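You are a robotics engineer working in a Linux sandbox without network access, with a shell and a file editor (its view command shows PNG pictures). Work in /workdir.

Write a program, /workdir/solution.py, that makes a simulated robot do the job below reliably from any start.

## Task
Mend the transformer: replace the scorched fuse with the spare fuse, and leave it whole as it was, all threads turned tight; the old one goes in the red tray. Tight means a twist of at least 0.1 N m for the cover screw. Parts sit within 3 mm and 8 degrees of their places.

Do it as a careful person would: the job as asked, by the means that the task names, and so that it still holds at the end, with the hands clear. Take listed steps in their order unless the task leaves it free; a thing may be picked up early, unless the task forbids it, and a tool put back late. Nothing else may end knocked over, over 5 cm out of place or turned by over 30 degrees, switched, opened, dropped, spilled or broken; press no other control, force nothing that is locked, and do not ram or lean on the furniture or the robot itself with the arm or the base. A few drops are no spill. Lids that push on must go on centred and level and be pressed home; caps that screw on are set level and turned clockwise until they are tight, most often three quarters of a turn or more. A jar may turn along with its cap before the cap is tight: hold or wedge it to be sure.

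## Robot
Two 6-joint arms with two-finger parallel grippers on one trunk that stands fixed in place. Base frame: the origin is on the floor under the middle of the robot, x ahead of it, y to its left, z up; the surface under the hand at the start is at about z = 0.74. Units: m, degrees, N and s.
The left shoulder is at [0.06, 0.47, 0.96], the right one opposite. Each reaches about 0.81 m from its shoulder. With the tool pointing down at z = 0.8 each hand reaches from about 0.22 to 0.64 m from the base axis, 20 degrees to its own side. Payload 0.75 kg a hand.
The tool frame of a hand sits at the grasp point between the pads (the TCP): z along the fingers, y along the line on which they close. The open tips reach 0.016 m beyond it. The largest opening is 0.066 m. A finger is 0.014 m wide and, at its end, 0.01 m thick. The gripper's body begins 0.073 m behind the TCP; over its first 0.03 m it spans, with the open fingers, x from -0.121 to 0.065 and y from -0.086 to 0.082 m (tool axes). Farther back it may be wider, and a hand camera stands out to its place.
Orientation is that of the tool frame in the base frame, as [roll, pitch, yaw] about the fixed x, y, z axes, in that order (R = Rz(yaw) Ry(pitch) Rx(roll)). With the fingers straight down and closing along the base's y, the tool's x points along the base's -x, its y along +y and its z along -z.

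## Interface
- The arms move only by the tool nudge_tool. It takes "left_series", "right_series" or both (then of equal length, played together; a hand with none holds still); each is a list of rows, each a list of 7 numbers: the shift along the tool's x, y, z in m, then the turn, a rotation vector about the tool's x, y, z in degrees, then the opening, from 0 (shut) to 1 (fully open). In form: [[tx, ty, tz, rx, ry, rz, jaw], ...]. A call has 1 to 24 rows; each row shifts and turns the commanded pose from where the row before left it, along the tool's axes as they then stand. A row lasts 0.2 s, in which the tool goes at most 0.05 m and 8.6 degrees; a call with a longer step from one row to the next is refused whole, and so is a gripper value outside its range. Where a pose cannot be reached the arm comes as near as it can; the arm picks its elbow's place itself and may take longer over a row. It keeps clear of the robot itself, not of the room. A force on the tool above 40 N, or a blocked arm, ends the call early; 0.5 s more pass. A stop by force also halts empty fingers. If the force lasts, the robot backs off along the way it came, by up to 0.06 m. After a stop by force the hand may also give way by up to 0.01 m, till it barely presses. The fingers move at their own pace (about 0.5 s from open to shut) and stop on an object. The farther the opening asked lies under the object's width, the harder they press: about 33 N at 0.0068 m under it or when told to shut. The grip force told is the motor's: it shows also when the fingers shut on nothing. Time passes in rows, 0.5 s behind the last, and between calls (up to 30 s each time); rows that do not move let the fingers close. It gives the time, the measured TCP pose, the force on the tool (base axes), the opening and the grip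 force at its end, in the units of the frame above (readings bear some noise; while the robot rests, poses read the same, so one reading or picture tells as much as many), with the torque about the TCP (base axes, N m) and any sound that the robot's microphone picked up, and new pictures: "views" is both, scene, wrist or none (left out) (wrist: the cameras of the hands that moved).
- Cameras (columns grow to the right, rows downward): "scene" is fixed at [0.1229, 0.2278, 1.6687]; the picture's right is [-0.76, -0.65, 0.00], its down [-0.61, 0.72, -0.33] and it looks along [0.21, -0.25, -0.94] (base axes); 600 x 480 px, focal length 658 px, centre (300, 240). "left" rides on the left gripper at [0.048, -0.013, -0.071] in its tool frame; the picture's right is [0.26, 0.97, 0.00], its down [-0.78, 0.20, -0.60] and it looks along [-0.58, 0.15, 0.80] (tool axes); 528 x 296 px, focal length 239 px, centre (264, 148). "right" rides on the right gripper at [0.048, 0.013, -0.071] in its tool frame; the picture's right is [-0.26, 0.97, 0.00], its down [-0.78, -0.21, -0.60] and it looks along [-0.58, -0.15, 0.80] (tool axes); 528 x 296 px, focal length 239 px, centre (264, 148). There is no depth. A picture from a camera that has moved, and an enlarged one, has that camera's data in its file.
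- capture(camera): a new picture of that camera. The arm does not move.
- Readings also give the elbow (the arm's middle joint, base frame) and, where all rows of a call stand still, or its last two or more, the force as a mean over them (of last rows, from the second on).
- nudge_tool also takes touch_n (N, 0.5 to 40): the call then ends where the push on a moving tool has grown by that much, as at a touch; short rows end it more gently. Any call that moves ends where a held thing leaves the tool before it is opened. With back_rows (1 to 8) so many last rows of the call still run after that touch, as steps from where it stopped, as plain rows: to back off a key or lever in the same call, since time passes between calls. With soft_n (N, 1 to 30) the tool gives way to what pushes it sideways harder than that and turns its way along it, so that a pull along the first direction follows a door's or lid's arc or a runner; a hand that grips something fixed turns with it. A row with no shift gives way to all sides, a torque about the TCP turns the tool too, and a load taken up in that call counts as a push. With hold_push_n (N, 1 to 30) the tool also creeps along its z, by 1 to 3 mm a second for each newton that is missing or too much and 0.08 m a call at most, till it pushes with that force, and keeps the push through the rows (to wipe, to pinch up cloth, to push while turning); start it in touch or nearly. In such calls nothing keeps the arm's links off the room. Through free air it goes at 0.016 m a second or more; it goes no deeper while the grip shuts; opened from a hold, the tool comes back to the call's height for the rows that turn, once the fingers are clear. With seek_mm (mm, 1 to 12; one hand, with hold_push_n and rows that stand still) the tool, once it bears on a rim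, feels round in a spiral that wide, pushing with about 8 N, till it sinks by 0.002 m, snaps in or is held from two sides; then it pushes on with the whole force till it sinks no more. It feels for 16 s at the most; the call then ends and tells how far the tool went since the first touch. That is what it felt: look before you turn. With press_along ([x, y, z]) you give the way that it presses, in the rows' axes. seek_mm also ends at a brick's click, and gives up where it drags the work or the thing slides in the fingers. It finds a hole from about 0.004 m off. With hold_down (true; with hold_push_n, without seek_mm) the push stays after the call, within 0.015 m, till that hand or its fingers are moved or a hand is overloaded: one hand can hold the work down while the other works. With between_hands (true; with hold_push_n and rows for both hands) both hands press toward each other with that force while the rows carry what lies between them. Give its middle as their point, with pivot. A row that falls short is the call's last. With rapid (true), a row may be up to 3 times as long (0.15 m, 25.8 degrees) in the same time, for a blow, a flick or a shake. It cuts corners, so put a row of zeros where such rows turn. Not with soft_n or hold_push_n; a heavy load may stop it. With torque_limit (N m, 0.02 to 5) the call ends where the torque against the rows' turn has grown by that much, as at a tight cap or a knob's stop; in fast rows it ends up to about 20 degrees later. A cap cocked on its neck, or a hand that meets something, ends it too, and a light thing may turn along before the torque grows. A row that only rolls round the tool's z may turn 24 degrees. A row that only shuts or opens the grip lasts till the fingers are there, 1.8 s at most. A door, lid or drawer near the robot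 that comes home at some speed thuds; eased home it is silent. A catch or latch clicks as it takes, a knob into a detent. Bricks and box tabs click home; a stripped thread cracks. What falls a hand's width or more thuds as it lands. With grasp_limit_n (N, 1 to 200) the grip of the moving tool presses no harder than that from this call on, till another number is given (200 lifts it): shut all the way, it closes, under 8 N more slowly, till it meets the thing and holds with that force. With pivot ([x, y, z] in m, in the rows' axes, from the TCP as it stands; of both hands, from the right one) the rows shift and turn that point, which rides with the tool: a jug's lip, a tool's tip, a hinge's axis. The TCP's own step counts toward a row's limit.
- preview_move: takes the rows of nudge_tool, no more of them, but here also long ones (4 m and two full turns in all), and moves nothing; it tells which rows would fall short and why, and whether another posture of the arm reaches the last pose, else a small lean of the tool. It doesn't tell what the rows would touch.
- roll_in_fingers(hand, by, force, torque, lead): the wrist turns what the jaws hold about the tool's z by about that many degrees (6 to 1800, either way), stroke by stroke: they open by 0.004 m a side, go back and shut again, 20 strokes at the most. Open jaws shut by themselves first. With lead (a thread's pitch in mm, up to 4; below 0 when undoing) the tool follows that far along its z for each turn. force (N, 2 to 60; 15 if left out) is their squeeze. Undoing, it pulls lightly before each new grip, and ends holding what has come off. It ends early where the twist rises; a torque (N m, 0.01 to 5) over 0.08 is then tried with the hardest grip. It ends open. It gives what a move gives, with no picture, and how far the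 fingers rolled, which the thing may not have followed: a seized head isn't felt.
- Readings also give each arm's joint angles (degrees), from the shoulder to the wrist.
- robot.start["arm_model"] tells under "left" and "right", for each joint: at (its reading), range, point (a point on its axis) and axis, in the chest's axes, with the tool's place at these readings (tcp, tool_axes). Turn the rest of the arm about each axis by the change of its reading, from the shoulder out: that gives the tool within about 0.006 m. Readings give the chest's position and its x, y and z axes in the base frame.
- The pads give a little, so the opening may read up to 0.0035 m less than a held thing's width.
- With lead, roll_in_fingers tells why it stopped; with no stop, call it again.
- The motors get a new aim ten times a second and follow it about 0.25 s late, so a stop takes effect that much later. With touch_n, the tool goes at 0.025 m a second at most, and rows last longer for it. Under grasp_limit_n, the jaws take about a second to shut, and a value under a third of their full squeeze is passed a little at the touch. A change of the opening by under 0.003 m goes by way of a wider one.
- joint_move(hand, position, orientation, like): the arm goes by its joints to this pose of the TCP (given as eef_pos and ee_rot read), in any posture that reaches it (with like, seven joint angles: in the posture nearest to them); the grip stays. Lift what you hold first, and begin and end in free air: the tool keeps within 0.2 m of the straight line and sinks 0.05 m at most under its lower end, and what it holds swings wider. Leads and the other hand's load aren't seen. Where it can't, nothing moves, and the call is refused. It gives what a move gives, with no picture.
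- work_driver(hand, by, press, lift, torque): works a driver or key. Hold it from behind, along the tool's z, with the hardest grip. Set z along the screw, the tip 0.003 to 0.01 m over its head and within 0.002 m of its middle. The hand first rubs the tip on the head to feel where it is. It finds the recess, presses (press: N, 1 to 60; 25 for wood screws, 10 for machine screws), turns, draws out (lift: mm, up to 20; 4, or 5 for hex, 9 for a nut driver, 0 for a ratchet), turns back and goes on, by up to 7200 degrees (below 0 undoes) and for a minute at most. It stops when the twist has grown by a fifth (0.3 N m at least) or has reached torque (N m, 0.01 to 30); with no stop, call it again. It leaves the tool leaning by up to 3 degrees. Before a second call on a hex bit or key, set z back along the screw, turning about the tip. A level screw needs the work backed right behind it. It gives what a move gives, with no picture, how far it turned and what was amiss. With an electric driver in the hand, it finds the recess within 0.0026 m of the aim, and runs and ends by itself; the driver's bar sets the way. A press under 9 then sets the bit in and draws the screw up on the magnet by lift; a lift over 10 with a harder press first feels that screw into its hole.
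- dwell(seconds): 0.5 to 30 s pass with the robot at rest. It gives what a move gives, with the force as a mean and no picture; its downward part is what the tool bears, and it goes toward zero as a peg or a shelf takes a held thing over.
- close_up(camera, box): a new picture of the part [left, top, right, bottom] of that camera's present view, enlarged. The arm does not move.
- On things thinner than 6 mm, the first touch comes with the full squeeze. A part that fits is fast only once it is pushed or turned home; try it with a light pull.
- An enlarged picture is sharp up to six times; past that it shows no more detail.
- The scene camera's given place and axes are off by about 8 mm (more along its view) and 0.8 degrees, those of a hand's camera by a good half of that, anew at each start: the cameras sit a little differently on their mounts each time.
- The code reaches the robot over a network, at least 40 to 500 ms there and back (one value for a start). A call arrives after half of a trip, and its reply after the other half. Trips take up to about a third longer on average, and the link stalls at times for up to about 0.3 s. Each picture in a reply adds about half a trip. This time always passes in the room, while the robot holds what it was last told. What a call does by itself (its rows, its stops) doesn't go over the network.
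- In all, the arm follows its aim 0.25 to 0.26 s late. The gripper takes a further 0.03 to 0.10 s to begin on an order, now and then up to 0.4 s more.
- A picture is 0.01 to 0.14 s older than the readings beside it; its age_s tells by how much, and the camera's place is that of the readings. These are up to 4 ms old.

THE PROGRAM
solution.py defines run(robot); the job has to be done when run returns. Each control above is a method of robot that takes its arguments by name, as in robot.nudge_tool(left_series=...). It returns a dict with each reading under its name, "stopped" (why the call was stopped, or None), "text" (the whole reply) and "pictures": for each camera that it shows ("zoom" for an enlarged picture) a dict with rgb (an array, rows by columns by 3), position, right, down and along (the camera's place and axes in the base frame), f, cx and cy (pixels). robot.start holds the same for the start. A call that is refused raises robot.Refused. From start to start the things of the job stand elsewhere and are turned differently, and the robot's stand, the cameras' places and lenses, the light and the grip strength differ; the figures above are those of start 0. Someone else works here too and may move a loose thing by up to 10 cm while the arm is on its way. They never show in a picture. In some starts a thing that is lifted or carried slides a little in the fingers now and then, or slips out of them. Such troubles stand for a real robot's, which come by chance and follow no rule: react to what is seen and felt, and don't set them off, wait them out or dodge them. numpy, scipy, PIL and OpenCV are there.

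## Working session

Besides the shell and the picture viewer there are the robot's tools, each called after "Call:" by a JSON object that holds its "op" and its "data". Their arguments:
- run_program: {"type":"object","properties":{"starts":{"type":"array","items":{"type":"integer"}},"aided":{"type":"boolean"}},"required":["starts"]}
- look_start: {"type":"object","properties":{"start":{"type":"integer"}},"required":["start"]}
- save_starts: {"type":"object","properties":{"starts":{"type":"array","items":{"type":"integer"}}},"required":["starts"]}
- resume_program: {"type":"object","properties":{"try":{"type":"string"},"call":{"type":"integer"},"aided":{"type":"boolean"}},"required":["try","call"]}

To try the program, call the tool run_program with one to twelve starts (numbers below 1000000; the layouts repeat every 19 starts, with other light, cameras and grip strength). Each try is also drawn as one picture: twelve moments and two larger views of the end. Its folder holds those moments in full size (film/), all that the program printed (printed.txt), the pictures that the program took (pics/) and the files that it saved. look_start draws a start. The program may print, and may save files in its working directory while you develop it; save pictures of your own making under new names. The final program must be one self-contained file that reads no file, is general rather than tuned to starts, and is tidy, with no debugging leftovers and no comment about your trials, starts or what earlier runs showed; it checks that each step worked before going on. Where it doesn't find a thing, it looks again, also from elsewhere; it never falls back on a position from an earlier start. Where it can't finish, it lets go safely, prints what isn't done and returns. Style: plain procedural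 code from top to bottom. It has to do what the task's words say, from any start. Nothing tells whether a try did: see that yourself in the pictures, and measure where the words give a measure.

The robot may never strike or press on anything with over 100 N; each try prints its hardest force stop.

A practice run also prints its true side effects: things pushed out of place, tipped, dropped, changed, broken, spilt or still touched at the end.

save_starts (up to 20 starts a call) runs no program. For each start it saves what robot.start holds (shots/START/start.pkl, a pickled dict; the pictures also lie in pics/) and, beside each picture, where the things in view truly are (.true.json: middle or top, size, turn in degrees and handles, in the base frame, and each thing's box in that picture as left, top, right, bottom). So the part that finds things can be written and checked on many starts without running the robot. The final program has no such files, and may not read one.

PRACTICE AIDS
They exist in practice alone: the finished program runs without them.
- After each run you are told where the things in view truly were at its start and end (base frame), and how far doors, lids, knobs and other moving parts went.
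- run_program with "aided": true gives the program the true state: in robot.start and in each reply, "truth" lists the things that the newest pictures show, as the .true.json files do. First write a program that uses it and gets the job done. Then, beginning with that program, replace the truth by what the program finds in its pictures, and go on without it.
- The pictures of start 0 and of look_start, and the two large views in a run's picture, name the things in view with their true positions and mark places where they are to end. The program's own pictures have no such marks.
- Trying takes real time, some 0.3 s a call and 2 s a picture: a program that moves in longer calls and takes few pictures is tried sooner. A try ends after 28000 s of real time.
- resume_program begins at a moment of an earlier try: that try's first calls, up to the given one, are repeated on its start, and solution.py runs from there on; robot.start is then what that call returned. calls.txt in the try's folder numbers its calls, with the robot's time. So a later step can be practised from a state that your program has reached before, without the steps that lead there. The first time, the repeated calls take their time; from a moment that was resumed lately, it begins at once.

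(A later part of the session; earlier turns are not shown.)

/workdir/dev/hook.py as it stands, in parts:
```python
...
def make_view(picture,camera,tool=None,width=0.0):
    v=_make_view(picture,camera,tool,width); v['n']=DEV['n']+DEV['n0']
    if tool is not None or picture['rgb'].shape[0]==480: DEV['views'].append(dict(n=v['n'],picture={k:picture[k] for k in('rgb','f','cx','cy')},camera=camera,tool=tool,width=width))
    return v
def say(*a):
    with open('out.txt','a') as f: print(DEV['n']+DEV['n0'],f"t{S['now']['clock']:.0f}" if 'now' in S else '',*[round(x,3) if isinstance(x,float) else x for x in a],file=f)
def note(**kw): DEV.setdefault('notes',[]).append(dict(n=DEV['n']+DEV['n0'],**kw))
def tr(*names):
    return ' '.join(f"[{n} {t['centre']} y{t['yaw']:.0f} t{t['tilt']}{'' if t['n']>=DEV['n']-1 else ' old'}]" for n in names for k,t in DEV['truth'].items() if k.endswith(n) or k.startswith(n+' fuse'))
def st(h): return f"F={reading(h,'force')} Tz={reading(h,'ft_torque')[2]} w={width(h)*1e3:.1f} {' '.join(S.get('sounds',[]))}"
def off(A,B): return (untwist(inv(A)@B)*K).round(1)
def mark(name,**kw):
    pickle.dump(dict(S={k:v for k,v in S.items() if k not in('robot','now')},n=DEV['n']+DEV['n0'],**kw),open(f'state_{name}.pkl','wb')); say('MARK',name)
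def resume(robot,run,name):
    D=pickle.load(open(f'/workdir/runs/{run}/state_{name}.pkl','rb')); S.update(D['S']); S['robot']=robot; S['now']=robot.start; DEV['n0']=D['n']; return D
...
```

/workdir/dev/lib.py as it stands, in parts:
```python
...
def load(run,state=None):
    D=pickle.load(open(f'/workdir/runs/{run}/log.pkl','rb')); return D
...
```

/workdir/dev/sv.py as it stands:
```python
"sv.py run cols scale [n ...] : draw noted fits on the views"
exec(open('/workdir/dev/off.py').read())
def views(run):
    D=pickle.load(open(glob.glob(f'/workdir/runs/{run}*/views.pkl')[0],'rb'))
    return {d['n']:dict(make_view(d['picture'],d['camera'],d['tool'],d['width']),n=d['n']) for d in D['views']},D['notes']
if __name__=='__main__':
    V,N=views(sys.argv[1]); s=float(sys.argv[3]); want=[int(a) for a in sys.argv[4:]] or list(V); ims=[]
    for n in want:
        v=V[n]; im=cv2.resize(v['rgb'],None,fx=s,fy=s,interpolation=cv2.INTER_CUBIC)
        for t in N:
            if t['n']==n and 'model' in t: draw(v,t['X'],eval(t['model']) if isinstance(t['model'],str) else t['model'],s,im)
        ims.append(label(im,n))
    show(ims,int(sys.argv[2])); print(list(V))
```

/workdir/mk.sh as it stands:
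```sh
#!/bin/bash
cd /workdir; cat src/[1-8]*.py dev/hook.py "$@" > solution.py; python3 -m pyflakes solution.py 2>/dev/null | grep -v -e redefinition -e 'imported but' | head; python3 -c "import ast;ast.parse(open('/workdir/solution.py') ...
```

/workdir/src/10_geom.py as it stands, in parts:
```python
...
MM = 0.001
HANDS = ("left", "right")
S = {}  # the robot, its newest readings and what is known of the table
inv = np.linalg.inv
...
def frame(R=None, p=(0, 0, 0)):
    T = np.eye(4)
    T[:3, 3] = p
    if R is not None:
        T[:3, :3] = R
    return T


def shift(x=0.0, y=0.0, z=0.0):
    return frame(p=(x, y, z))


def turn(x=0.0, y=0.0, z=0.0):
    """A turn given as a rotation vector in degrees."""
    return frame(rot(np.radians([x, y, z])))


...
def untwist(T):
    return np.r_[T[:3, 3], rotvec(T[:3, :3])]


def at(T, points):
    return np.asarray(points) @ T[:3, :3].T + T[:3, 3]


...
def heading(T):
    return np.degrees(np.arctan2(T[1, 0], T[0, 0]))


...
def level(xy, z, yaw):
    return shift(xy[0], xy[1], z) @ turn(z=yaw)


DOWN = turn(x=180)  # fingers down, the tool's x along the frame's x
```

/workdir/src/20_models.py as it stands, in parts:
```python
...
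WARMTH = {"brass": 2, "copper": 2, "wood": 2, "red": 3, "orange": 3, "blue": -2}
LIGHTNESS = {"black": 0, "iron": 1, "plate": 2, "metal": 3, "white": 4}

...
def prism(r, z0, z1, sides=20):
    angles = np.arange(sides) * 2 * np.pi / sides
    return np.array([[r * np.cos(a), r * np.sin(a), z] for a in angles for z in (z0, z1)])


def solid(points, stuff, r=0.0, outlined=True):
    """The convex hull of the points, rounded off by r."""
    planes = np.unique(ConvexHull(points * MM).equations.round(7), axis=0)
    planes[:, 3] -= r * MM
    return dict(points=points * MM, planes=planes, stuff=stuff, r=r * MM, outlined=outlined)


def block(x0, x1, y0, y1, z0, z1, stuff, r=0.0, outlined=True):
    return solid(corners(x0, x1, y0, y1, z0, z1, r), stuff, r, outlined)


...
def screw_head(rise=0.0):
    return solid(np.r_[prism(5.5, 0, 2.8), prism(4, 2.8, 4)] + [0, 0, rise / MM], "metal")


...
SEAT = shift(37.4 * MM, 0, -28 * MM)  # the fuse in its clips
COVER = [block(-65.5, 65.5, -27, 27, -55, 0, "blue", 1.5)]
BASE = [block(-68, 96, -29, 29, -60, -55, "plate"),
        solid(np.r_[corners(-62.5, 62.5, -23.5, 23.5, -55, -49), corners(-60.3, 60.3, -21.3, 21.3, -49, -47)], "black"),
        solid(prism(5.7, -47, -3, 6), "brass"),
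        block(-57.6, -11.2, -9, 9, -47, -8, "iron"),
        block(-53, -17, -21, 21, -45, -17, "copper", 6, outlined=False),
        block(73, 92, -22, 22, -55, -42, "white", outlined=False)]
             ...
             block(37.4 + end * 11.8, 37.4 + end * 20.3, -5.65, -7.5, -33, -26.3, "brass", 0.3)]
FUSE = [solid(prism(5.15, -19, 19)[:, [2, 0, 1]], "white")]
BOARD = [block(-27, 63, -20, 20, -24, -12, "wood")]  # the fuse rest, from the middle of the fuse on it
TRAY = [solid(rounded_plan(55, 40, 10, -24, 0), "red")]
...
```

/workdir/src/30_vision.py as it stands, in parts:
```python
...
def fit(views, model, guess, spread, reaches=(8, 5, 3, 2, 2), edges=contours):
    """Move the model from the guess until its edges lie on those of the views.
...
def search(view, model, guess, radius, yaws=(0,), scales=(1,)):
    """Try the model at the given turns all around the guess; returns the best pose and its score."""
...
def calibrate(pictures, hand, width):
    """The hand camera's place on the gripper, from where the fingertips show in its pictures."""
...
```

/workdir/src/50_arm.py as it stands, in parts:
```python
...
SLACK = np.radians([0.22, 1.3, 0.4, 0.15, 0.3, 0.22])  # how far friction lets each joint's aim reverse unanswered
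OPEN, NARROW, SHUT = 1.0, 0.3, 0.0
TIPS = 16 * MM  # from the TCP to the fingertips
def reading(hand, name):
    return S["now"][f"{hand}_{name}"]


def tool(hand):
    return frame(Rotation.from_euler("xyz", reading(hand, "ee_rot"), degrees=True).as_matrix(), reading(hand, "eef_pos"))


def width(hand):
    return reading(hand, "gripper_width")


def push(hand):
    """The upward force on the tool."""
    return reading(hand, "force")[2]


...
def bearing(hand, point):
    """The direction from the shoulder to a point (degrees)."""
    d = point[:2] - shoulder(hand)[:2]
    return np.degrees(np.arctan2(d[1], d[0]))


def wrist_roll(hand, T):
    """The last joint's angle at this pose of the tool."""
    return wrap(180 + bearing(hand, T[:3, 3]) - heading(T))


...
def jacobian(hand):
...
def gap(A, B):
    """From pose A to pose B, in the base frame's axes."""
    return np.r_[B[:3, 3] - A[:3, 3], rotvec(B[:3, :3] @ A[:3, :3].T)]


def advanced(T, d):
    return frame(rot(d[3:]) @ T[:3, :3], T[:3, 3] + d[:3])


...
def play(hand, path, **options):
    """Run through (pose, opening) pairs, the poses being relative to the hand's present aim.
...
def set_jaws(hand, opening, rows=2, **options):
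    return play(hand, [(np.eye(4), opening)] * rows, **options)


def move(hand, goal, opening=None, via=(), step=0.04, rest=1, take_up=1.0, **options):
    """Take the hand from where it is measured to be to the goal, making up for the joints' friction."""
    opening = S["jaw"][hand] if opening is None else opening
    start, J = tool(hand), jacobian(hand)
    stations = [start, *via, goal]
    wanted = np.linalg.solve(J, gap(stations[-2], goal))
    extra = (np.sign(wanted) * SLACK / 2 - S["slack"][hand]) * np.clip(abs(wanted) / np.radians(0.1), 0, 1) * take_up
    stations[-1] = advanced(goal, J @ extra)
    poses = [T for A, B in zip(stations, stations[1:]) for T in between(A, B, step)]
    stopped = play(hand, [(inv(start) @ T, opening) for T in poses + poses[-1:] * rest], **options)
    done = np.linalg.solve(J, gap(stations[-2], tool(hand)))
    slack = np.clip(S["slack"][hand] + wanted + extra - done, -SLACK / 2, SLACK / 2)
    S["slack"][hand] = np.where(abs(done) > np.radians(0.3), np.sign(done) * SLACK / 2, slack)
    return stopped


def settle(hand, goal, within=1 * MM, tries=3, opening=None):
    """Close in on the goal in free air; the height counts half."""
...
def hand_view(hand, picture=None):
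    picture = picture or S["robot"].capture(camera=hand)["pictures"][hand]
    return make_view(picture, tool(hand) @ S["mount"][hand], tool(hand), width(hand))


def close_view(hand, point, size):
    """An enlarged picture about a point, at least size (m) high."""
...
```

```bash
cd /workdir; python3 - <<'E'
p='src/20_models.py'; s=open(p).read()
s=s.replace('''FUSE = [solid(prism(5.15, -19, 19)[:, [2, 0, 1]], "white")]
''','''FUSE = [solid(prism(r, x0, x1)[:, [2, 0, 1]], stuff)
        for r, x0, x1, stuff in ((5.0, -10.4, 10.4, "white"), (5.3, 10.4, 19, "metal"), (5.3, -19, -10.4, "metal"))]
''').replace('"metal": 3,','"metal": 2,').replace('block(-27, 63, -20, 20, -24, -12, "wood")','block(-27.3, 62.7, -20, 20, -24, -12, "wood")')
open(p,'w').write(s)
E
cat > dev/b5.py <<'E'
exec(open('/workdir/dev/off.py').read())
from scipy.optimize import least_squares
for run,name,i0 in (('014_start4','binned',35),('012_start4','aside',13)):
    D=pickle.load(open(f'runs/{run}/log.pkl','rb')); O=pickle.load(open(f'runs/{run}/state_{name}.pkl','rb')); X=O['X']; h='right'
    M=calibrate([O['start']['pictures'][h]],h,0.066)[0]; S['model']=O['start']['arm_model']; R=[]
    for i,l in enumerate(D['log']):
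        p=l['reply'].get('pictures',{}).get(h)
        if p is None or i<i0: continue
        S['now']=l['state']; T=tool(h); v=make_view(p,T@M,T,width(h))
        Y,sc=search(v,BASE,X,0.015); Y,q=fit([v],BASE,Y,[0.006]*3+[5,5,5],(8,5,3,3,2,2))
        if q>0.6: R.append((T,jacobian(h),Y)); print(i,round(q,2),np.round(reading(h,'joint angles'))[[0,1,3,4,5,6]],(Y[:3,3]*1e3).round(1),(Y[:2,2]*57.3).round(1),round(heading(Y),1))
    def res(x,mode):
        Z=level(x[:2]*MM+X[:2,3],x[2]*MM+0.8,x[3]+heading(X)); o=[x[4:10]/np.array([0.7,0.7,0.7,3,3,3] if mode else [.01,.01,.01,3,3,3])*0.3]
        for T,J,Y in R:
            Y2=advanced(T,J@np.radians(x[4:10]))@inv(T)@Y; o.append(untwist(inv(Z@SEAT)@Y2@SEAT)*K*[1,1,1,1,1.5,1.5])
        return np.concatenate(o)
    for mode in (0,1):
        s=least_squares(res,np.zeros(10),args=(mode,)); print(s.x); print(s.fun[6:].reshape(-1,6).std(0))
    print('raw',np.array([untwist(inv(X@SEAT)@Y@SEAT)*K for T,J,Y in R]).std(0))
E
python3 dev/b5.py
```

```text
36 0.86 [ 54.  30.  93.   4.  55. -10.] [331.2 -64.8 801.5] [ 0.8 -2.3] -118.8
40 0.93 [54. 36. 83.  4. 61. -9.] [331.  -64.9 800.4] [ 0.9 -2. ] -118.6
44 0.61 [  54.   30.   94.    4.   55. -100.] [331.1 -64.3 801.4] [ 0.2 -2.4] -119.0
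49 0.78 [  54.   30.   94.    4.   54. -175.] [329.9 -64.4 800.6] [ 0.1 -2.5] -118.9
53 0.87 [  44.   36.   88.   30.   66. -123.] [334.7 -64.3 802.9] [-1.  -2.3] -119.9
57 0.75 [ 59.  29.  95.   4.  54. -94.] [330.6 -64.6 801. ] [ 0.2 -2.1] -119.2
61 0.82 [ 52.  22. 114.  17.  24. -22.] [336.  -68.1 803.3] [ 0.2 -1.6] -119.8
[ -3.15 -13.25  -0.08  -1.25  -0.    -0.    -0.    -2.13   1.47   2.02]
[0.27 0.41 0.51 0.41 0.44 0.23]
[ -2.99 -13.5    1.43  -1.32  -0.03  -0.21   0.03  -2.14   1.6    2.09]
[0.27 0.39 0.51 0.42 0.44 0.21]
raw [1.01 2.17 1.15 0.47 0.41 0.46]
14 0.8 [ 53.  26.  90.   4.  62. -10.] [336.8 -58.4 800.9] [ 1.1 -1.7] -118.3
17 0.81 [ 54.  30.  92.   4.  56. -10.] [337.4 -60.5 801.2] [ 0.9 -2.1] -118.5
24 0.74 [54. 28. 90.  4. 59. 80.] [336.  -60.4 801. ] [ 0.7 -3.1] -118.4
27 0.77 [55. 37. 76.  4. 66. 82.] [336.  -60.9 798.4] [ 1.1 -2.8] -118.2
[  4.22 -10.61  -0.85  -0.4   -0.    -0.     0.    -2.53   1.4    1.79]
[0.56 0.38 0.64 0.19 0.82 0.07]
[  1.99 -13.63   4.55  -0.63   0.01  -1.19   0.93  -2.54   1.59   2.04]
[0.41 0.36 0.43 0.18 0.82 0.07]
raw [0.8  0.53 1.25 0.24 0.55 0.12]
```

```bash
cd /workdir; cat > dev/f4.py <<'E'
def base_look(h,X,spread=0.003):
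    v=hand_view(h); X2,q=fit([v],BASE,X,[spread]*3+[1,1,2]); say('base',q,off(X,X2)); note(model='BASE',X=X2); return X2
def tail(): return ' | '.join(l for l in S['now']['text'].split('\n') if not l.startswith(('left','right','chest','clock')))[:300]
@spied
def run(robot):
    D=resume(robot,'018_start4','over'); h='right'; X=S['base']; H=shift(0.005,0,0.014)@turn(y=-3)
    flip=0 if (tool(h)[:3,0]@X[:3,0])>0 else 180
    def pose(x,z,pitch): return X@SEAT@turn(z=flip)@DOWN@shift(x,0,-z)@turn(y=pitch)@inv(H)
    def where(): return off(X@SEAT@turn(z=flip)@DOWN,tool(h)@H)
    def rep(t): say(t,where(),st(h),tr('spare','base'),tail())
    settle(h,pose(0.003,0.035,0)); X=base_look(h,X)
    settle(h,pose(0.003,0.011,0)); X=base_look(h,X); rep('above')
    I=np.eye(4)
    play(h,[(I,SHUT)]*4,hold_push_n=15,seek_mm=5,views='wrist'); hand_view(h,S['now']['pictures'][h]); rep('seek')
    play(h,[(I,SHUT)]*8,hold_push_n=20,views='wrist'); hand_view(h,S['now']['pictures'][h]); rep('push')
    mark('pressed')
    play(h,[(I,SHUT)]*8,hold_push_n=1); rep('ease')
    set_jaws(h,NARROW); rep('open'); move(h,shift(z=0.04)@tool(h),opening=NARROW); set_jaws(h,OPEN); X=base_look(h,X,0.005); close_view(h,at(X@SEAT,[0,0,0]),0.05); say(tr('spare','base'))
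    S['base']=X; mark('inserted')
E
./mk.sh dev/f4.py
```

```text
(no output)
```

Call:
{"op": "resume_program", "data": {"try": "018_start4", "call": 129, "aided": true}}

```text
start 4: the program ran to its end; ended at 240 s after 14 calls; force stops 0; side effects: none; picture: runs/021_start4/film.png
truly, at the start (base frame, m): transformer base middle [0.333, -0.075, 0.768], turned -119.0 degrees; blue transformer cover middle [0.34, -0.063, 0.772], turned -119.0 degrees; spare fuse middle [0.277, 0.166, 0.764], turned -92.0 degrees; cover screw middle [0.34, -0.063, 0.796], turned -119.0 degrees; red tray top [0.44, 0.13, 0.744], turned -90.0 degrees; wooden fuse rest middle [0.277, 0.148, 0.751], turned -92.0 degrees; orange screwdriver middle [0.452, -0.318, 0.85], turned -123.0 degrees; red tray middle [0.44, 0.13, 0.752], turned -90.0 degrees; wooden tool stand middle [0.455, -0.314, 0.773], turned -117.0 degrees
truly, at the end (base frame, m): transformer base middle [0.326, -0.082, 0.768], turned -119.0 degrees; blue transformer cover middle [0.435, -0.115, 0.767], turned -118.0 degrees; spare fuse middle [0.314, -0.104, 0.775], turned -119.0 degrees; cover screw middle [0.436, -0.115, 0.791], turned 97.0 degrees; scorched fuse middle [0.43, 0.08, 0.749], turned -128.0 degrees; red tray top [0.427, 0.107, 0.744], turned -97.0 degrees; red tray middle [0.427, 0.107, 0.752], turned -97.0 degrees; wooden tool stand middle [0.455, -0.314, 0.773], turned -117.0 degrees; wooden fuse rest middle [0.278, 0.149, 0.751], turned -92.0 degrees; transformer leaflet middle [0.71, -0.021, 0.873], turned -105.0 degrees
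```

```bash
cd /workdir; cat runs/021*/out.txt; python3 dev/sv.py 021 3 0.8
```

```text
133 t226 base 0.759 [ 1.   1.2  0.1  0.3 -0.  -0.1]
135 t228 base 0.761 [ 0.9  1.   0.2 -0.1  0.2 -0. ]
135 t228 above [  1.9   0.7 -10.2  -0.1   0.1   0.2] F=[0.4, 1.8, 3.2] Tz=-0.05 w=8.8  [spare [0.313, -0.105, 0.781] y-119 t62] [base [0.326, -0.082, 0.768] y-119 t0] 
136 t231 STOPPED stopped in row 4 (right hand): it sank and bears again, or is held from two sides; the commanded pose is now the measured one
136 t231 seek [ 0.9  0.1 -1.1  0.  -0.3  0.2] F=[-1.9, -3.0, 3.6] Tz=0.05 w=8.8  [spare [0.314, -0.104, 0.775] y-119 t63] [base [0.326, -0.082, 0.768] y-119 t0] the right tool went since the first touch: [0.0006, 0.0007, -0.0055] | stopped in row 4 (right hand): it sank and bears again, or is held from two sides; the commanded pose is now the measured one
137 t233 push [ 1.  -0.2  1.6  0.  -0.5  0.1] F=[-4.4, -7.0, 19.9] Tz=0.12 w=8.8  [spare [0.314, -0.104, 0.775] y-119 t63] [base [0.326, -0.082, 0.768] y-119 t0] 
137 t233 MARK pressed
138 t236 ease [ 1.1  0.1  1.1 -0.1 -0.4  0.2] F=[-2.8, -3.8, 1.9] Tz=-0.01 w=8.8  [spare [0.314, -0.104, 0.775] y-119 t63] [base [0.326, -0.082, 0.768] y-119 t0] 
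139 t237 open [ 1.1  0.1  1.1 -0.1 -0.4  0.1] F=[-1.7, -1.8, 1.1] Tz=0.04 w=19.9  [spare [0.314, -0.104, 0.775] y-119 t63] [base [0.326, -0.082, 0.768] y-119 t0] 
142 t239 base 0.819 [-1.3 -0.8 -0.4 -0.2 -0.2  0. ]
143 t239 [spare [0.314, -0.104, 0.775] y-119 t63] [base [0.326, -0.082, 0.768] y-119 t0]
143 t239 MARK inserted
[133, 135, 136, 137, 142, 143]
```

View /workdir/tmp/v.png

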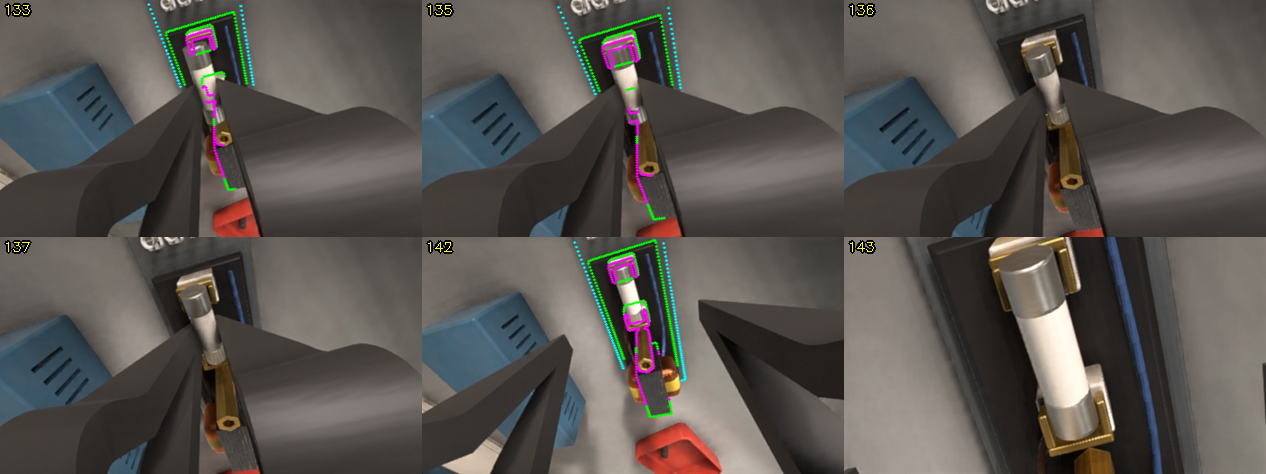

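```bash
cd /workdir; python3 - <<'E'
p='src/50_arm.py'; s=open(p).read()
s=s.replace('''def tool(hand):
    return frame(Rotation.from_euler("xyz", reading(hand, "ee_rot"), degrees=True).as_matrix(), reading(hand, "eef_pos"))
''','''def read_pose(hand):
    return frame(Rotation.from_euler("xyz", reading(hand, "ee_rot"), degrees=True).as_matrix(), reading(hand, "eef_pos"))


def tool(hand):
    """The tool's pose, corrected for what is known of the joints' zero errors."""
    return advanced(read_pose(hand), jacobian(hand) @ S["zero"][hand])
''')
s=s.replace('''    start, J = tool(hand), jacobian(hand)
    stations = [start, *via, goal]
    wanted = np.linalg.solve(J, gap(stations[-2], goal))
''','''    start, J = read_pose(hand), jacobian(hand)
    stations = [start] + [advanced(T, -J @ S["zero"][hand]) for T in (*via, goal)]
    wanted = np.linalg.solve(J, gap(*stations[-2:]))
''').replace("stations[-1] = advanced(goal, J @ extra)","stations[-1] = advanced(stations[-1], J @ extra)").replace("gap(stations[-2], tool(hand)))","gap(stations[-2], read_pose(hand)))")
s+='''def straighten(hand, X):
    """X is the seen pose of a thing that stands level: put its lean down to the wrist's zero errors."""
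    before, axes = tool(hand), jacobian(hand)[3:5, 3:5]
    error = np.cross(X[:3, 2], [0, 0, 1])[:2]
    S["zero"][hand][3:5] += np.linalg.solve(axes.T @ axes + 0.01 * np.eye(2), axes.T @ error)
    X = tool(hand) @ inv(before) @ X
    return level(X[:2, 3], X[2, 3], heading(X))


def locate(view, model, guess, radius, tilt=1.0, yaw=4):
    """Search round the guess, then fit; returns the pose and the share of its edges found."""
    X, _ = search(view, model, guess, radius, range(-yaw, yaw + 1, 4))
    X, share = fit([view], model, X, [max(radius, 4 * MM)] * 3 + [tilt, tilt, 4])
    say("locate", share, off(guess, X)); note(model=model, X=X)  #D
    return X, share


'''
open(p,'w').write(s)
E
cat > dev/f5.py <<'E'
def tail(): return ' | '.join(l for l in S['now']['text'].split('\n') if not l.startswith(('left','right','chest','clock')))[:300]
def grasp_pose(h,F,depth):
    c=[level(F[:2,3],F[2,3]+depth,heading(F)+a)@DOWN for a in (0,180)]
    return min(c,key=lambda T:abs(wrist_roll(h,T)))
@spied
def run(robot):
    D=resume(robot,'018_start4','relay'); h='right'; S['zero']={h:np.zeros(6) for h in HANDS}; I=np.eye(4)
    X=S['base']; G=grasp_pose(h,X@SEAT,0.011); move(h,shift(z=0.05)@G,via=[shift(z=0.15)@G],opening=OPEN)
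    X,q=locate(hand_view(h),BASE,X,0.015,3); X=straighten(h,X); say(np.degrees(S['zero'][h]))
    X,q=locate(hand_view(h),BASE,X,0.003,1)
    F=level((0.276,0.05),0.745,-83); G=grasp_pose(h,F,0.011)
    move(h,shift(z=0.03)@G,via=[shift(z=0.09)@G],opening=0.45)
    F,q=locate(hand_view(h),FUSE,F,0.02,0.1,8); G=grasp_pose(h,F,0.0115)
    settle(h,shift(z=0.01)@G); F,q=locate(hand_view(h),FUSE,F,0.004,0.1)
    for k in range(3):
        G=grasp_pose(h,F,0.0115); move(h,G,step=0.012,take_up=1 if k==0 else 0.6); say(off(G,tool(h)),st(h))
        F,q=locate(close_view(h,F[:3,3],0.05),FUSE,F,0.002,0.1); H=inv(tool(h))@F; say('H',H[:3,3]*1e3)
        if abs(H[0,3])<0.0015 and H[2,3]<0.013: break
    H=shift(H[0,3],0,H[2,3]); set_jaws(h,SHUT); say(st(h)); close_view(h,at(tool(h)@H,[0,0,0]),0.05)
    move(h,shift(z=0.08)@tool(h)); close_view(h,at(tool(h)@H,[0,0,0]),0.05); say(st(h),tr('spare'))
    flip=0 if (tool(h)[:3,0]@X[:3,0])>0 else 180
    def pose(x,z,pitch): return X@SEAT@turn(z=flip)@DOWN@shift(x,0,-z)@turn(y=pitch)@inv(H)
    move(h,pose(0,0.06,0)); S['base']=X; mark('over',H=H)
    def where(): return off(X@SEAT@turn(z=flip)@DOWN,tool(h)@H)
    def rep(t): say(t,where(),st(h),tr('spare','base'),tail())
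    s=1 if H[0,3]>0 else -1
    settle(h,pose(0.003*s,0.035,8*s)); X,q=locate(hand_view(h),BASE,X,0.004,0.5)
    settle(h,pose(0.003*s,0.011,8*s)); X,q=locate(hand_view(h),BASE,X,0.002,0.5); rep('above')
    close_view(h,at(tool(h)@H,[0,0,0]),0.05)
    play(h,[(I,SHUT)]*10,hold_push_n=8,views='wrist'); hand_view(h,S['now']['pictures'][h]); rep('touch')
    play(h,[(I,SHUT)]*3+[(shift(-0.001*k*s),SHUT) for k in range(1,15)],hold_push_n=2,views='wrist'); hand_view(h,S['now']['pictures'][h]); rep('slide')
    play(h,[(H@turn(y=-2*k*s)@inv(H),SHUT) for k in range(1,5)]+[(H@turn(y=-8*s)@inv(H),SHUT)]*5,hold_push_n=8,views='wrist'); hand_view(h,S['now']['pictures'][h]); rep('level')
    play(h,[(I,SHUT)]*8,hold_push_n=20,views='wrist'); hand_view(h,S['now']['pictures'][h]); rep('push')
    mark('pressed')
    play(h,[(I,SHUT)]*8,hold_push_n=1); rep('ease')
    set_jaws(h,NARROW); rep('open'); move(h,shift(z=0.04)@tool(h),opening=NARROW); set_jaws(h,OPEN); X,q=locate(hand_view(h),BASE,X,0.01,0.5); close_view(h,at(X@SEAT,[0,0,0]),0.05); say(tr('spare','base'))
    S['base']=X; mark('inserted')
E
./mk.sh dev/f5.py
```

```text
(no output)
```

Call:
{"op": "resume_program", "data": {"try": "018_start4", "call": 114, "aided": true}}

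```text
start 4: the program ran to its end; ended at 247 s after 35 calls; force stops 0; side effects: none; picture: runs/022_start4/film.png
truly, at the start (base frame, m): transformer base middle [0.333, -0.075, 0.768], turned -119.0 degrees; blue transformer cover middle [0.34, -0.063, 0.772], turned -119.0 degrees; spare fuse middle [0.277, 0.166, 0.764], turned -92.0 degrees; cover screw middle [0.34, -0.063, 0.796], turned -119.0 degrees; red tray top [0.44, 0.13, 0.744], turned -90.0 degrees; wooden fuse rest middle [0.277, 0.148, 0.751], turned -92.0 degrees; orange screwdriver middle [0.452, -0.318, 0.85], turned -123.0 degrees; red tray middle [0.44, 0.13, 0.752], turned -90.0 degrees; wooden tool stand middle [0.455, -0.314, 0.773], turned -117.0 degrees
truly, at the end (base frame, m): transformer base middle [0.328, -0.079, 0.768], turned -119.0 degrees; blue transformer cover middle [0.435, -0.115, 0.767], turned -118.0 degrees; spare fuse middle [0.317, -0.099, 0.772], turned -119.0 degrees; cover screw middle [0.436, -0.115, 0.791], turned 97.0 degrees; scorched fuse middle [0.43, 0.08, 0.749], turned -128.0 degrees; red tray top [0.427, 0.107, 0.744], turned -97.0 degrees; red tray middle [0.427, 0.107, 0.752], turned -97.0 degrees; wooden tool stand middle [0.455, -0.314, 0.773], turned -117.0 degrees; transformer leaflet middle [0.71, -0.021, 0.873], turned -105.0 degrees
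```

```bash
cd /workdir; cat runs/022*/out.txt; python3 dev/sv.py 022 4 0.75
```

```text
116 t210 locate 0.945 [ 7.2 -3.3  0.2  1.1 -0.6 -0.3]
116 t210 [ 0.    0.    0.   -2.54  1.17  0.  ]
117 t210 locate 0.96 [-0.2 -0.   0.4 -0.  -0.1  0. ]
119 t213 locate 0.911 [ 4.1  4.5  1.9 -0.  -0.  -2.7]
123 t216 locate 0.899 [ 0.6 -0.5 -0.  -0.  -0.  -0.2]
124 t218 [-2.1 -1.4 -1.7  0.5 -0.3  0.4] F=[1.5, 1.8, 3.8] Tz=0.0 w=29.9 
125 t218 locate 0.814 [-0.4  0.1 -0.7  0.  -0.   0.1]
125 t218 H [ 1.7   1.38 13.91]
126 t219 [ 0.1  0.8 -0.2 -0.2 -0.  -0.2] F=[-2.8, -5.5, 3.2] Tz=-0.02 w=29.9 
127 t219 locate 0.826 [ 0.2  0.   0.4  0.  -0.  -0.3]
127 t219 H [ 0.11 -0.84 11.33]
128 t220 F=[-1.7, -4.2, 4.0] Tz=0.05 w=8.6 
131 t222 F=[0.4, 3.9, -5.2] Tz=0.03 w=8.6  [spare [0.277, 0.048, 0.817] y-87 t40]
132 t224 MARK over
135 t226 locate 0.7 [-0.2 -0.6 -0.3 -0.1  0.   0.1]
138 t228 locate 0.721 [ 0.2 -0.2 -0.2 -0.1 -0.2  0. ]
138 t228 above [  2.9  -0.1 -10.    0.1   8.1  -0.4] F=[1.3, 0.8, 1.3] Tz=0.07 w=8.6  [spare [0.314, -0.104, 0.782] y-118 t42] [base [0.326, -0.082, 0.768] y-119 t0] 
140 t232 touch [ 2.7 -0.1 -4.2  0.1  7.7 -0.4] F=[-0.2, 2.4, 10.5] Tz=0.06 w=8.6  [spare [0.314, -0.104, 0.776] y-118 t42] [base [0.326, -0.082, 0.768] y-119 t0] 
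141 t236 slide [-1.8 -0.1 -3.2 -0.2  9.5  0. ] F=[-11.0, -14.0, 7.6] Tz=0.0 w=8.6  [spare [0.316, -0.1, 0.775] y-119 t42] [base [0.327, -0.081, 0.768] y-119 t0] 
142 t238 level [-4.1 -0.3  0.4 -0.4  1.7 -0. ] F=[-1.8, -2.7, 13.0] Tz=0.02 w=8.6 heard: snap [spare [0.317, -0.099, 0.772] y-119 t42] [base [0.328, -0.079, 0.768] y-119 t0] heard: snap
143 t240 push [-6.1 -0.4  2.6 -0.3  0.9 -0.1] F=[-6.3, -9.7, 21.0] Tz=0.04 w=8.6  [spare [0.317, -0.099, 0.772] y-119 t42] [base [0.328, -0.079, 0.768] y-119 t0] 
143 t240 MARK pressed
144 t243 ease [-5.7 -0.2  2.3 -0.3  1.1 -0.1] F=[0.0, -1.4, 0.4] Tz=-0.01 w=8.6  [spare [0.317, -0.099, 0.772] y-119 t42] [base [0.328, -0.079, 0.768] y-119 t0] 
145 t244 open [-5.9 -0.   2.2 -0.4  1.  -0.1] F=[-2.8, -4.0, 0.9] Tz=0.03 w=19.6  [spare [0.317, -0.099, 0.772] y-119 t42] [base [0.328, -0.079, 0.768] y-119 t0] 
148 t247 locate 0.835 [-3.7  1.2  0.2  0.1  0.1  0.2]
149 t247 [spare [0.317, -0.099, 0.772] y-119 t42] [base [0.328, -0.079, 0.768] y-119 t0]
149 t247 MARK inserted
[116, 117, 119, 123, 125, 127, 129, 131, 135, 138, 139, 140, 141, 142, 143, 148, 149]
```

View /workdir/tmp/v.png

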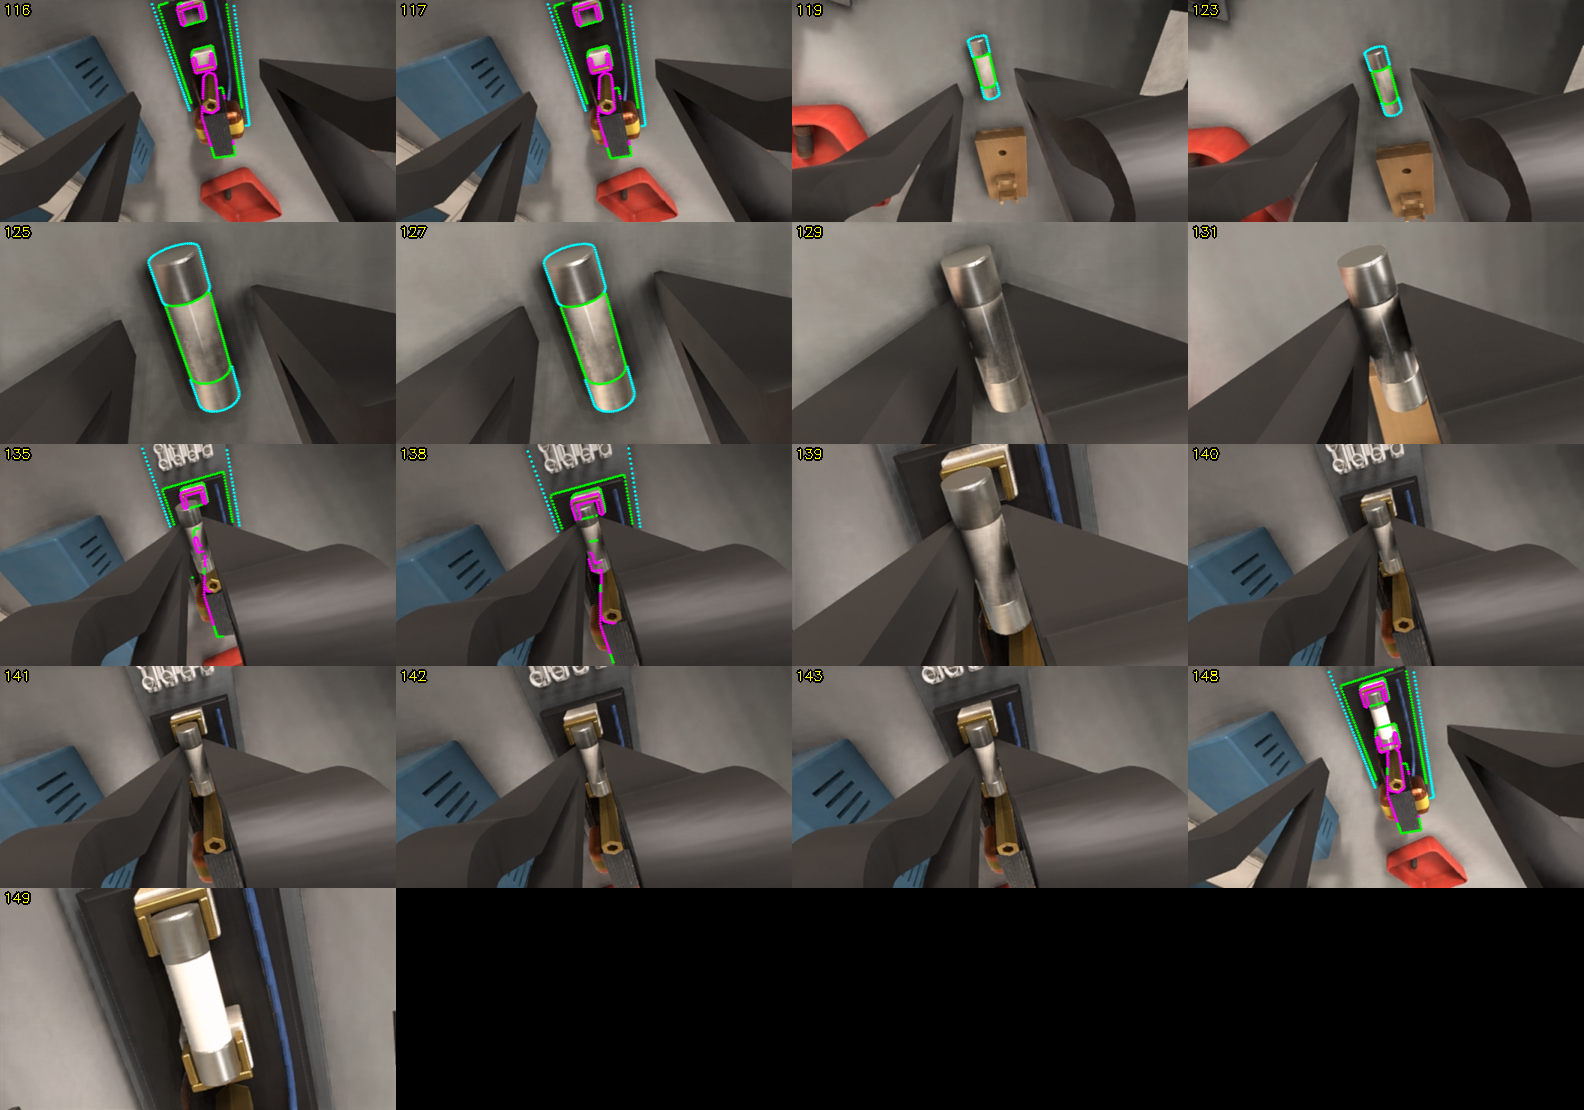

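```bash
cd /workdir; cat > dev/f6.py <<'E'
def tail(): return ' | '.join(l for l in S['now']['text'].split('\n') if not l.startswith(('left','right','chest','clock')))[:300]
def arc(a,j,T=np.eye(4)):
    n=int(np.ceil(abs(a)/22)); return [(T@turn(z=a*k/n),j) for k in range(1,n+1)]
@spied
def run(robot):
    D=resume(robot,'022_start4','inserted'); h='right'; I=np.eye(4); X=S['base']
    settle(h,X@shift(0.02,0,0.03)@DOWN,opening=OPEN,tries=1); X,q=locate(hand_view(h),BASE,X,0.003,0.5)
    C=level((0.435,-0.115),0.795,-118); move(h,C@shift(z=0.05)@DOWN,via=[X@shift(z=0.06)@DOWN])
    C,q=locate(hand_view(h),COVER+[screw_head()],C,0.02,0.5)
    G=shift(z=-0.003)@DOWN
    settle(h,C@shift(z=0.025)@DOWN); move(h,C@G,step=0.015); C,q=locate(hand_view(h),COVER+[screw_head()],C,0.003,0.5); say(off(C@G,tool(h)))
    set_jaws(h,SHUT); say(st(h)); C,q=locate(hand_view(h),COVER+[screw_head()],C,0.003,0.5); H=inv(tool(h))@C; say('H',off(inv(G),H))
    move(h,shift(z=0.08)@tool(h),step=0.02); C,q=locate(hand_view(h),COVER+[screw_head()],tool(h)@H,0.002,0.5); H2=inv(tool(h))@C; say('H',off(inv(G),H2),st(h))
    def rep(t): say(t,off(X,tool(h)@H),st(h),tr('cover','screw','base'),tail())
    settle(h,X@shift(z=0.07)@inv(H)); rep('over')
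    move(h,X@shift(z=0.04)@inv(H),step=0.015,views='wrist'); rep('down')
    settle(h,X@shift(z=0.018)@inv(H),within=0.0007); hand_view(h); rep('down')
    play(h,[(shift(z=0.004*k),SHUT) for k in range(1,4)]+[(shift(z=0.012),SHUT)]*10,hold_push_n=5,views='wrist'); hand_view(h,S['now']['pictures'][h]); rep('seat')
    play(h,[(I,SHUT)]*5,hold_push_n=2); set_jaws(h,OPEN); rep('open')
    move(h,X@shift(z=0.04)@DOWN); X,q=locate(hand_view(h),COVER,X,0.004,0.5); close_view(h,at(X,[0,0,0.004]),0.03); rep('look')
    S['base']=X; mark('covered')
    y0=180+bearing(h,X[:3,3])+120
    for i in range(12):
        G=lambda z: level(X[:2,3],X[2,3]+TIPS+z,y0)@DOWN
        if i==0: move(h,G(0.02),opening=NARROW)
        settle(h,G(0.011),opening=NARROW,tries=2); move(h,G(0.002),step=0.01); say(i,'at',off(G(0),tool(h)),st(h))
        set_jaws(h,SHUT,1); play(h,[(I,SHUT)]*2+arc(240,SHUT),hold_push_n=5,views='wrist'); say('  turned',(tool(h)[:3,3]-G(0)[:3,3])*1e3,st(h),tr('screw','base'),tail())
        play(h,[(shift(z=-0.0005*push(h)),SHUT),(shift(z=-0.0005*push(h)),NARROW)]+[(shift(z=-0.022),NARROW)]*2+arc(-240,NARROW,shift(z=-0.022)),rapid=True,views='wrist'); S['slack'][h][1]=-SLACK[1]/2
        X,q=locate(hand_view(h,S['now']['pictures'][h]),COVER,X,0.003,0.5); close_view(h,at(X,[0,0,0.004]),0.03); say('  back',(tool(h)[:3,3]-G(0)[:3,3])*1e3,tr('screw'))
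        S['base']=X
        if i in (6,7): mark(f'in{i}')
E
./mk.sh dev/f6.py
```

```text
(no output)
```

Call:
{"op": "resume_program", "data": {"try": "022_start4", "call": 149, "aided": true}}

```text
start 4: the program ran to its end; ended at 416 s after 109 calls; force stops 0; side effects: none; picture: runs/023_start4/film.png
truly, at the start (base frame, m): transformer base middle [0.333, -0.075, 0.768], turned -119.0 degrees; blue transformer cover middle [0.34, -0.063, 0.772], turned -119.0 degrees; spare fuse middle [0.277, 0.166, 0.764], turned -92.0 degrees; cover screw middle [0.34, -0.063, 0.796], turned -119.0 degrees; red tray top [0.44, 0.13, 0.744], turned -90.0 degrees; wooden fuse rest middle [0.277, 0.148, 0.751], turned -92.0 degrees; orange screwdriver middle [0.452, -0.318, 0.85], turned -123.0 degrees; red tray middle [0.44, 0.13, 0.752], turned -90.0 degrees; wooden tool stand middle [0.455, -0.314, 0.773], turned -117.0 degrees
truly, at the end (base frame, m): transformer base middle [0.328, -0.078, 0.768], turned -119.0 degrees; blue transformer cover middle [0.335, -0.066, 0.772], turned -119.0 degrees; spare fuse middle [0.317, -0.097, 0.772], turned -119.0 degrees; cover screw middle [0.335, -0.065, 0.796], turned 91.0 degrees; scorched fuse middle [0.43, 0.08, 0.749], turned -128.0 degrees; red tray top [0.427, 0.107, 0.744], turned -97.0 degrees; red tray middle [0.427, 0.107, 0.752], turned -97.0 degrees; wooden fuse rest middle [0.278, 0.149, 0.751], turned -92.0 degrees; wooden tool stand middle [0.455, -0.314, 0.773], turned -117.0 degrees; transformer leaflet middle [0.71, -0.021, 0.873], turned -105.0 degrees
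```

```bash
cd /workdir; cat runs/023*/out.txt | cut -c1-260; python3 dev/sv.py 023 7 0.42
```

```text
151 t248 locate 0.845 [ 0.2  0.3 -0.2  0.   0.1 -0. ]
153 t250 locate 0.897 [ 3.8  4.3 -0.5  0.2  0.1  0.7]
158 t254 locate 0.749 [-0.9 -0.7  0.5  0.3  0.  -0. ]
158 t254 [-0.5 -0.5  1.6 -0.3 -0.  -0.3]
159 t256 F=[-5.3, -5.4, 3.1] Tz=-0.05 w=53.6 
160 t256 locate 0.783 [ 0.1  1.3 -0.4  0.2  0.  -0. ]
160 t256 H [ 0.1  0.1  2.   0.5 -0.  -0.3]
162 t258 locate 0.771 [ 0.4 -0.1  0.1  0.1  0.1  0.1]
162 t258 H [ 0.5 -0.   2.   0.6  0.1 -0.2] F=[2.0, 1.7, -7.1] Tz=-0.03 w=53.6 
165 t261 over [ 1.6  1.3 71.   0.1 -0.2 -0.3] F=[-4.4, -5.8, -2.3] Tz=0.04 w=53.6  [cover [0.334, -0.07, 0.843] y-119 t1] [screw [0.335, -0.069, 0.867] y97 t1] [base [0.328, -0.08, 0.768] y-119 t0] 
166 t263 down [-1.8  0.3 43.3  0.   0.3  0.2] F=[1.2, 0.8, 3.3] Tz=0.05 w=53.6  [cover [0.335, -0.066, 0.816] y-118 t1] [screw [0.336, -0.066, 0.839] y98 t1] [base [0.328, -0.08, 0.768] y-119 t0] 
170 t266 down [-0.4 -0.7 17.  -0.1  0.2  0. ] F=[1.7, 2.4, -4.5] Tz=-0.05 w=53.6  [cover [0.334, -0.067, 0.789] y-118 t1] [screw [0.335, -0.066, 0.813] y97 t1] [base [0.328, -0.08, 0.768] y-119 t0] 
171 t269 seat [-5.7  0.7  3.9  0.   1.6 -0.3] F=[-1.5, -2.4, 8.8] Tz=-0.07 w=53.6  [cover [0.336, -0.064, 0.777] y-119 t3] [screw [0.337, -0.064, 0.805] y97 t2] [base [0.328, -0.08, 0.768] y-119 t0] 
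173 t272 open [-6.1  0.7  3.9  0.   1.7 -0.4] F=[0.6, 0.5, 2.8] Tz=0.08 w=65.9  [cover [0.335, -0.067, 0.772] y-119 t0] [screw [0.335, -0.067, 0.802] y97 t0] [base [0.328, -0.08, 0.768] y-119 t0] 
175 t273 locate 0.985 [-0.4  0.4  0.2  0.2  0.4 -0.1]
176 t273 look [ 5.1 -0.4 32.8 -0.1 -2.1 -0.1] F=[0.7, 1.2, -6.0] Tz=-0.06 w=65.9  [cover [0.335, -0.067, 0.772] y-119 t0] [screw [0.335, -0.067, 0.802] y97 t0] [base [0.328, -0.08, 0.768] y-119 t0] 
176 t273 MARK covered
180 t281 0 at [-0.3  0.6 -4.4  0.   0.  -0.2] F=[0.3, 1.6, 4.4] Tz=0.06 w=19.8 
182 t285   turned [-0.76 -0.92  2.7 ] F=[-0.2, -1.8, 8.9] Tz=0.07 w=9.6  [screw [0.335, -0.067, 0.801] y-140 t0] [base [0.328, -0.079, 0.768] y-119 t0] 
183 t289 locate 0.874 [ 0.7  0.   0.7  0.3  0.3 -0. ]
184 t289   back [-2.03 -3.72  6.62] [screw [0.335, -0.067, 0.801] y-130 t0]
187 t292 1 at [ 0.  -0.1 -4.3  0.1  0.  -0.1] F=[-3.6, -3.7, 2.0] Tz=-0.02 w=19.7 
189 t296   turned [-0.68  0.54  3.2 ] F=[-1.4, -0.8, 13.0] Tz=0.01 w=9.4  [screw [0.335, -0.067, 0.801] y-9 t0] [base [0.328, -0.079, 0.768] y-119 t0] 
190 t300 locate 0.883 [ 0.2 -0.1  0.   0.1  0.1  0.1]
191 t300   back [-0.41 -4.43  8.6 ] [screw [0.335, -0.067, 0.801] y-8 t0]
194 t304 2 at [ 0.7 -0.9 -4.4  0.3  0.1  0.1] F=[0.9, 1.6, 3.8] Tz=-0.03 w=19.6 
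196 t308   turned [-0.78  1.51  3.41] F=[-3.2, -3.9, 7.5] Tz=0.08 w=9.9  [screw [0.335, -0.067, 0.8] y114 t0] [base [0.328, -0.079, 0.768] y-119 t0] 
197 t312 locate 0.88 [-0.4 -0.  -0.3  0.  -0.  -0.1]
198 t312   back [ 1.36 -4.54 10.63] [screw [0.335, -0.067, 0.8] y114 t0]
201 t316 3 at [-0.2 -0.1 -3.2  0.2  0.1  0.2] F=[-2.8, -4.2, 2.3] Tz=-0.02 w=19.8 
203 t321   turned [-0.53  0.51  2.38] F=[-2.3, -4.0, 7.9] Tz=0.09 w=9.7  [screw [0.335, -0.067, 0.799] y-126 t0] [base [0.328, -0.079, 0.768] y-119 t0] 
204 t324 locate 0.869 [-0.  -0.   0.3  0.   0.  -0. ]
205 t324   back [-2.43 -2.93  8.99] [screw [0.335, -0.067, 0.799] y-126 t0]
207 t327 4 at [ 0.9 -0.6 -4.9  0.1  0.3 -0.3] F=[-2.2, -3.5, 2.1] Tz=-0.02 w=19.8 
209 t331   turned [-0.84  1.87  4.01] F=[-0.4, -1.8, 11.8] Tz=-0.04 w=9.3  [screw [0.335, -0.067, 0.799] y-1 t0] [base [0.328, -0.079, 0.768] y-119 t0] 
210 t335 locate 0.873 [-0.  -0.1 -0.1 -0.  -0.   0.2]
211 t335   back [-1.69 -1.78  8.76] [screw [0.335, -0.067, 0.799] y-1 t0]
214 t339 5 at [ 0.9  0.9 -5.1  0.5  0.3  0.1] F=[0.1, 0.9, 2.9] Tz=0.03 w=20.4 
216 t343   turned [-1.    0.56  4.23] F=[0.3, 0.0, 11.0] Tz=0.03 w=9.1  [screw [0.335, -0.067, 0.798] y121 t0] [base [0.328, -0.08, 0.768] y-119 t0] 
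217 t347 locate 0.881 [0.4 0.3 0.  0.1 0.  0. ]
218 t347   back [-2.89 -6.13  8.15] [screw [0.335, -0.067, 0.798] y121 t0]
220 t350 6 at [ 0.7 -2.1 -5.   0.2 -0.1  0.1] F=[-2.7, -1.3, 3.0] Tz=0.08 w=20.2 
222 t354   turned [-0.93  2.75  3.18] F=[-3.2, -4.6, 7.8] Tz=0.02 w=9.2  [screw [0.335, -0.066, 0.797] y-130 t0] [base [0.328, -0.078, 0.768] y-119 t0] 
223 t358 locate 0.86 [-1.  -0.4 -0.  -0.1  0.  -0.3]
224 t358   back [-2.33 -2.54 10.28] [screw [0.335, -0.066, 0.797] y-130 t0]
224 t358 MARK in6
227 t361 7 at [ 1.3 -1.9 -5.5  0.5  0.3 -0. ] F=[1.1, 1.4, 3.6] Tz=0.04 w=20.2 
229 t366   turned [ 5.89 -1.35  5.57] F=[1.6, -0.4, 11.5] Tz=0.01 w=0.0  [screw [0.335, -0.066, 0.797] y142 t0] [base [0.328, -0.078, 0.768] y-119 t0] 
230 t369 locate 0.87 [-0.2 -0.1 -0.2 -0.   0.  -0.1]
231 t369   back [ 0.36 -4.66 10.26] [screw [0.335, -0.066, 0.797] y142 t0]
231 t369 MARK in7
233 t372 8 at [ 1.4 -2.5 -5.5  0.5  0.4 -0.4] F=[0.6, 0.2, 4.0] Tz=0.05 w=20.1 
235 t376   turned [1.81 1.28 5.11] F=[-0.9, -2.8, 7.6] Tz=-0.02 w=0.1  [screw [0.335, -0.065, 0.797] y-18 t0] [base [0.328, -0.078, 0.768] y-119 t0] 
236 t380 locate 0.866 [-0.5  0.3  0.   0.   0.  -0.1]
237 t380   back [-1.67 -2.71  9.11] [screw [0.335, -0.065, 0.797] y-15 t0]
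240 t384 9 at [-0.2 -0.9 -5.1  0.4  0.1  0.2] F=[1.0, 0.7, 2.7] Tz=0.01 w=19.7 
242 t388   turned [ 3.53 -0.62  4.7 ] F=[-0.7, -2.3, 7.2] Tz=-0.04 w=0.1  [screw [0.335, -0.065, 0.796] y-171 t0] [base [0.328, -0.078, 0.768] y-119 t0] 
243 t392 locate 0.872 [ 0.2 -0.1  0.2 -0.1 -0.   0.1]
244 t392   back [-0.67 -5.12 10.01] [screw [0.335, -0.065, 0.796] y-174 t0]
247 t396 10 at [-0.  -0.7 -5.5  0.3  0.  -0.1] F=[-0.5, 0.2, 2.8] Tz=0.06 w=19.9 
249 t400   turned [4.83 0.73 4.27] F=[1.5, 0.3, 8.5] Tz=0.03 w=0.0  [screw [0.335, -0.065, 0.796] y96 t0] [base [0.328, -0.078, 0.768] y-119 t0] 
250 t404 locate 0.875 [-0.3 -0.1  0.2  0.1 -0.  -0.1]
251 t404   back [-1.78 -4.46  8.18] [screw [0.335, -0.065, 0.796] y96 t0]
254 t407 11 at [ 1.6 -4.1 -6.7  1.1  0.5 -0.1] F=[0.6, 1.8, 3.6] Tz=0.04 w=20.2 
256 t412   turned [ 8.46 -2.89  4.06] F=[-4.9, -10.1, 6.0] Tz=-0.04 w=0.2  [screw [0.335, -0.065, 0.796] y91 t0] [base [0.328, -0.078, 0.768] y-119 t0] 
257 t415 locate 0.867 [-0.   0.4 -0.3  0.1 -0.1  0.2]
258 t415   back [-2.65 -0.79 12.27] [screw [0.335, -0.065, 0.796] y91 t0]
[151, 153, 158, 160, 162, 170, 171, 175, 176, 183, 184, 190, 191, 197, 198, 204, 205, 210, 211, 217, 218, 223, 224, 230, 231, 236, 237, 243, 244, 250, 251, 257, 258]
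```

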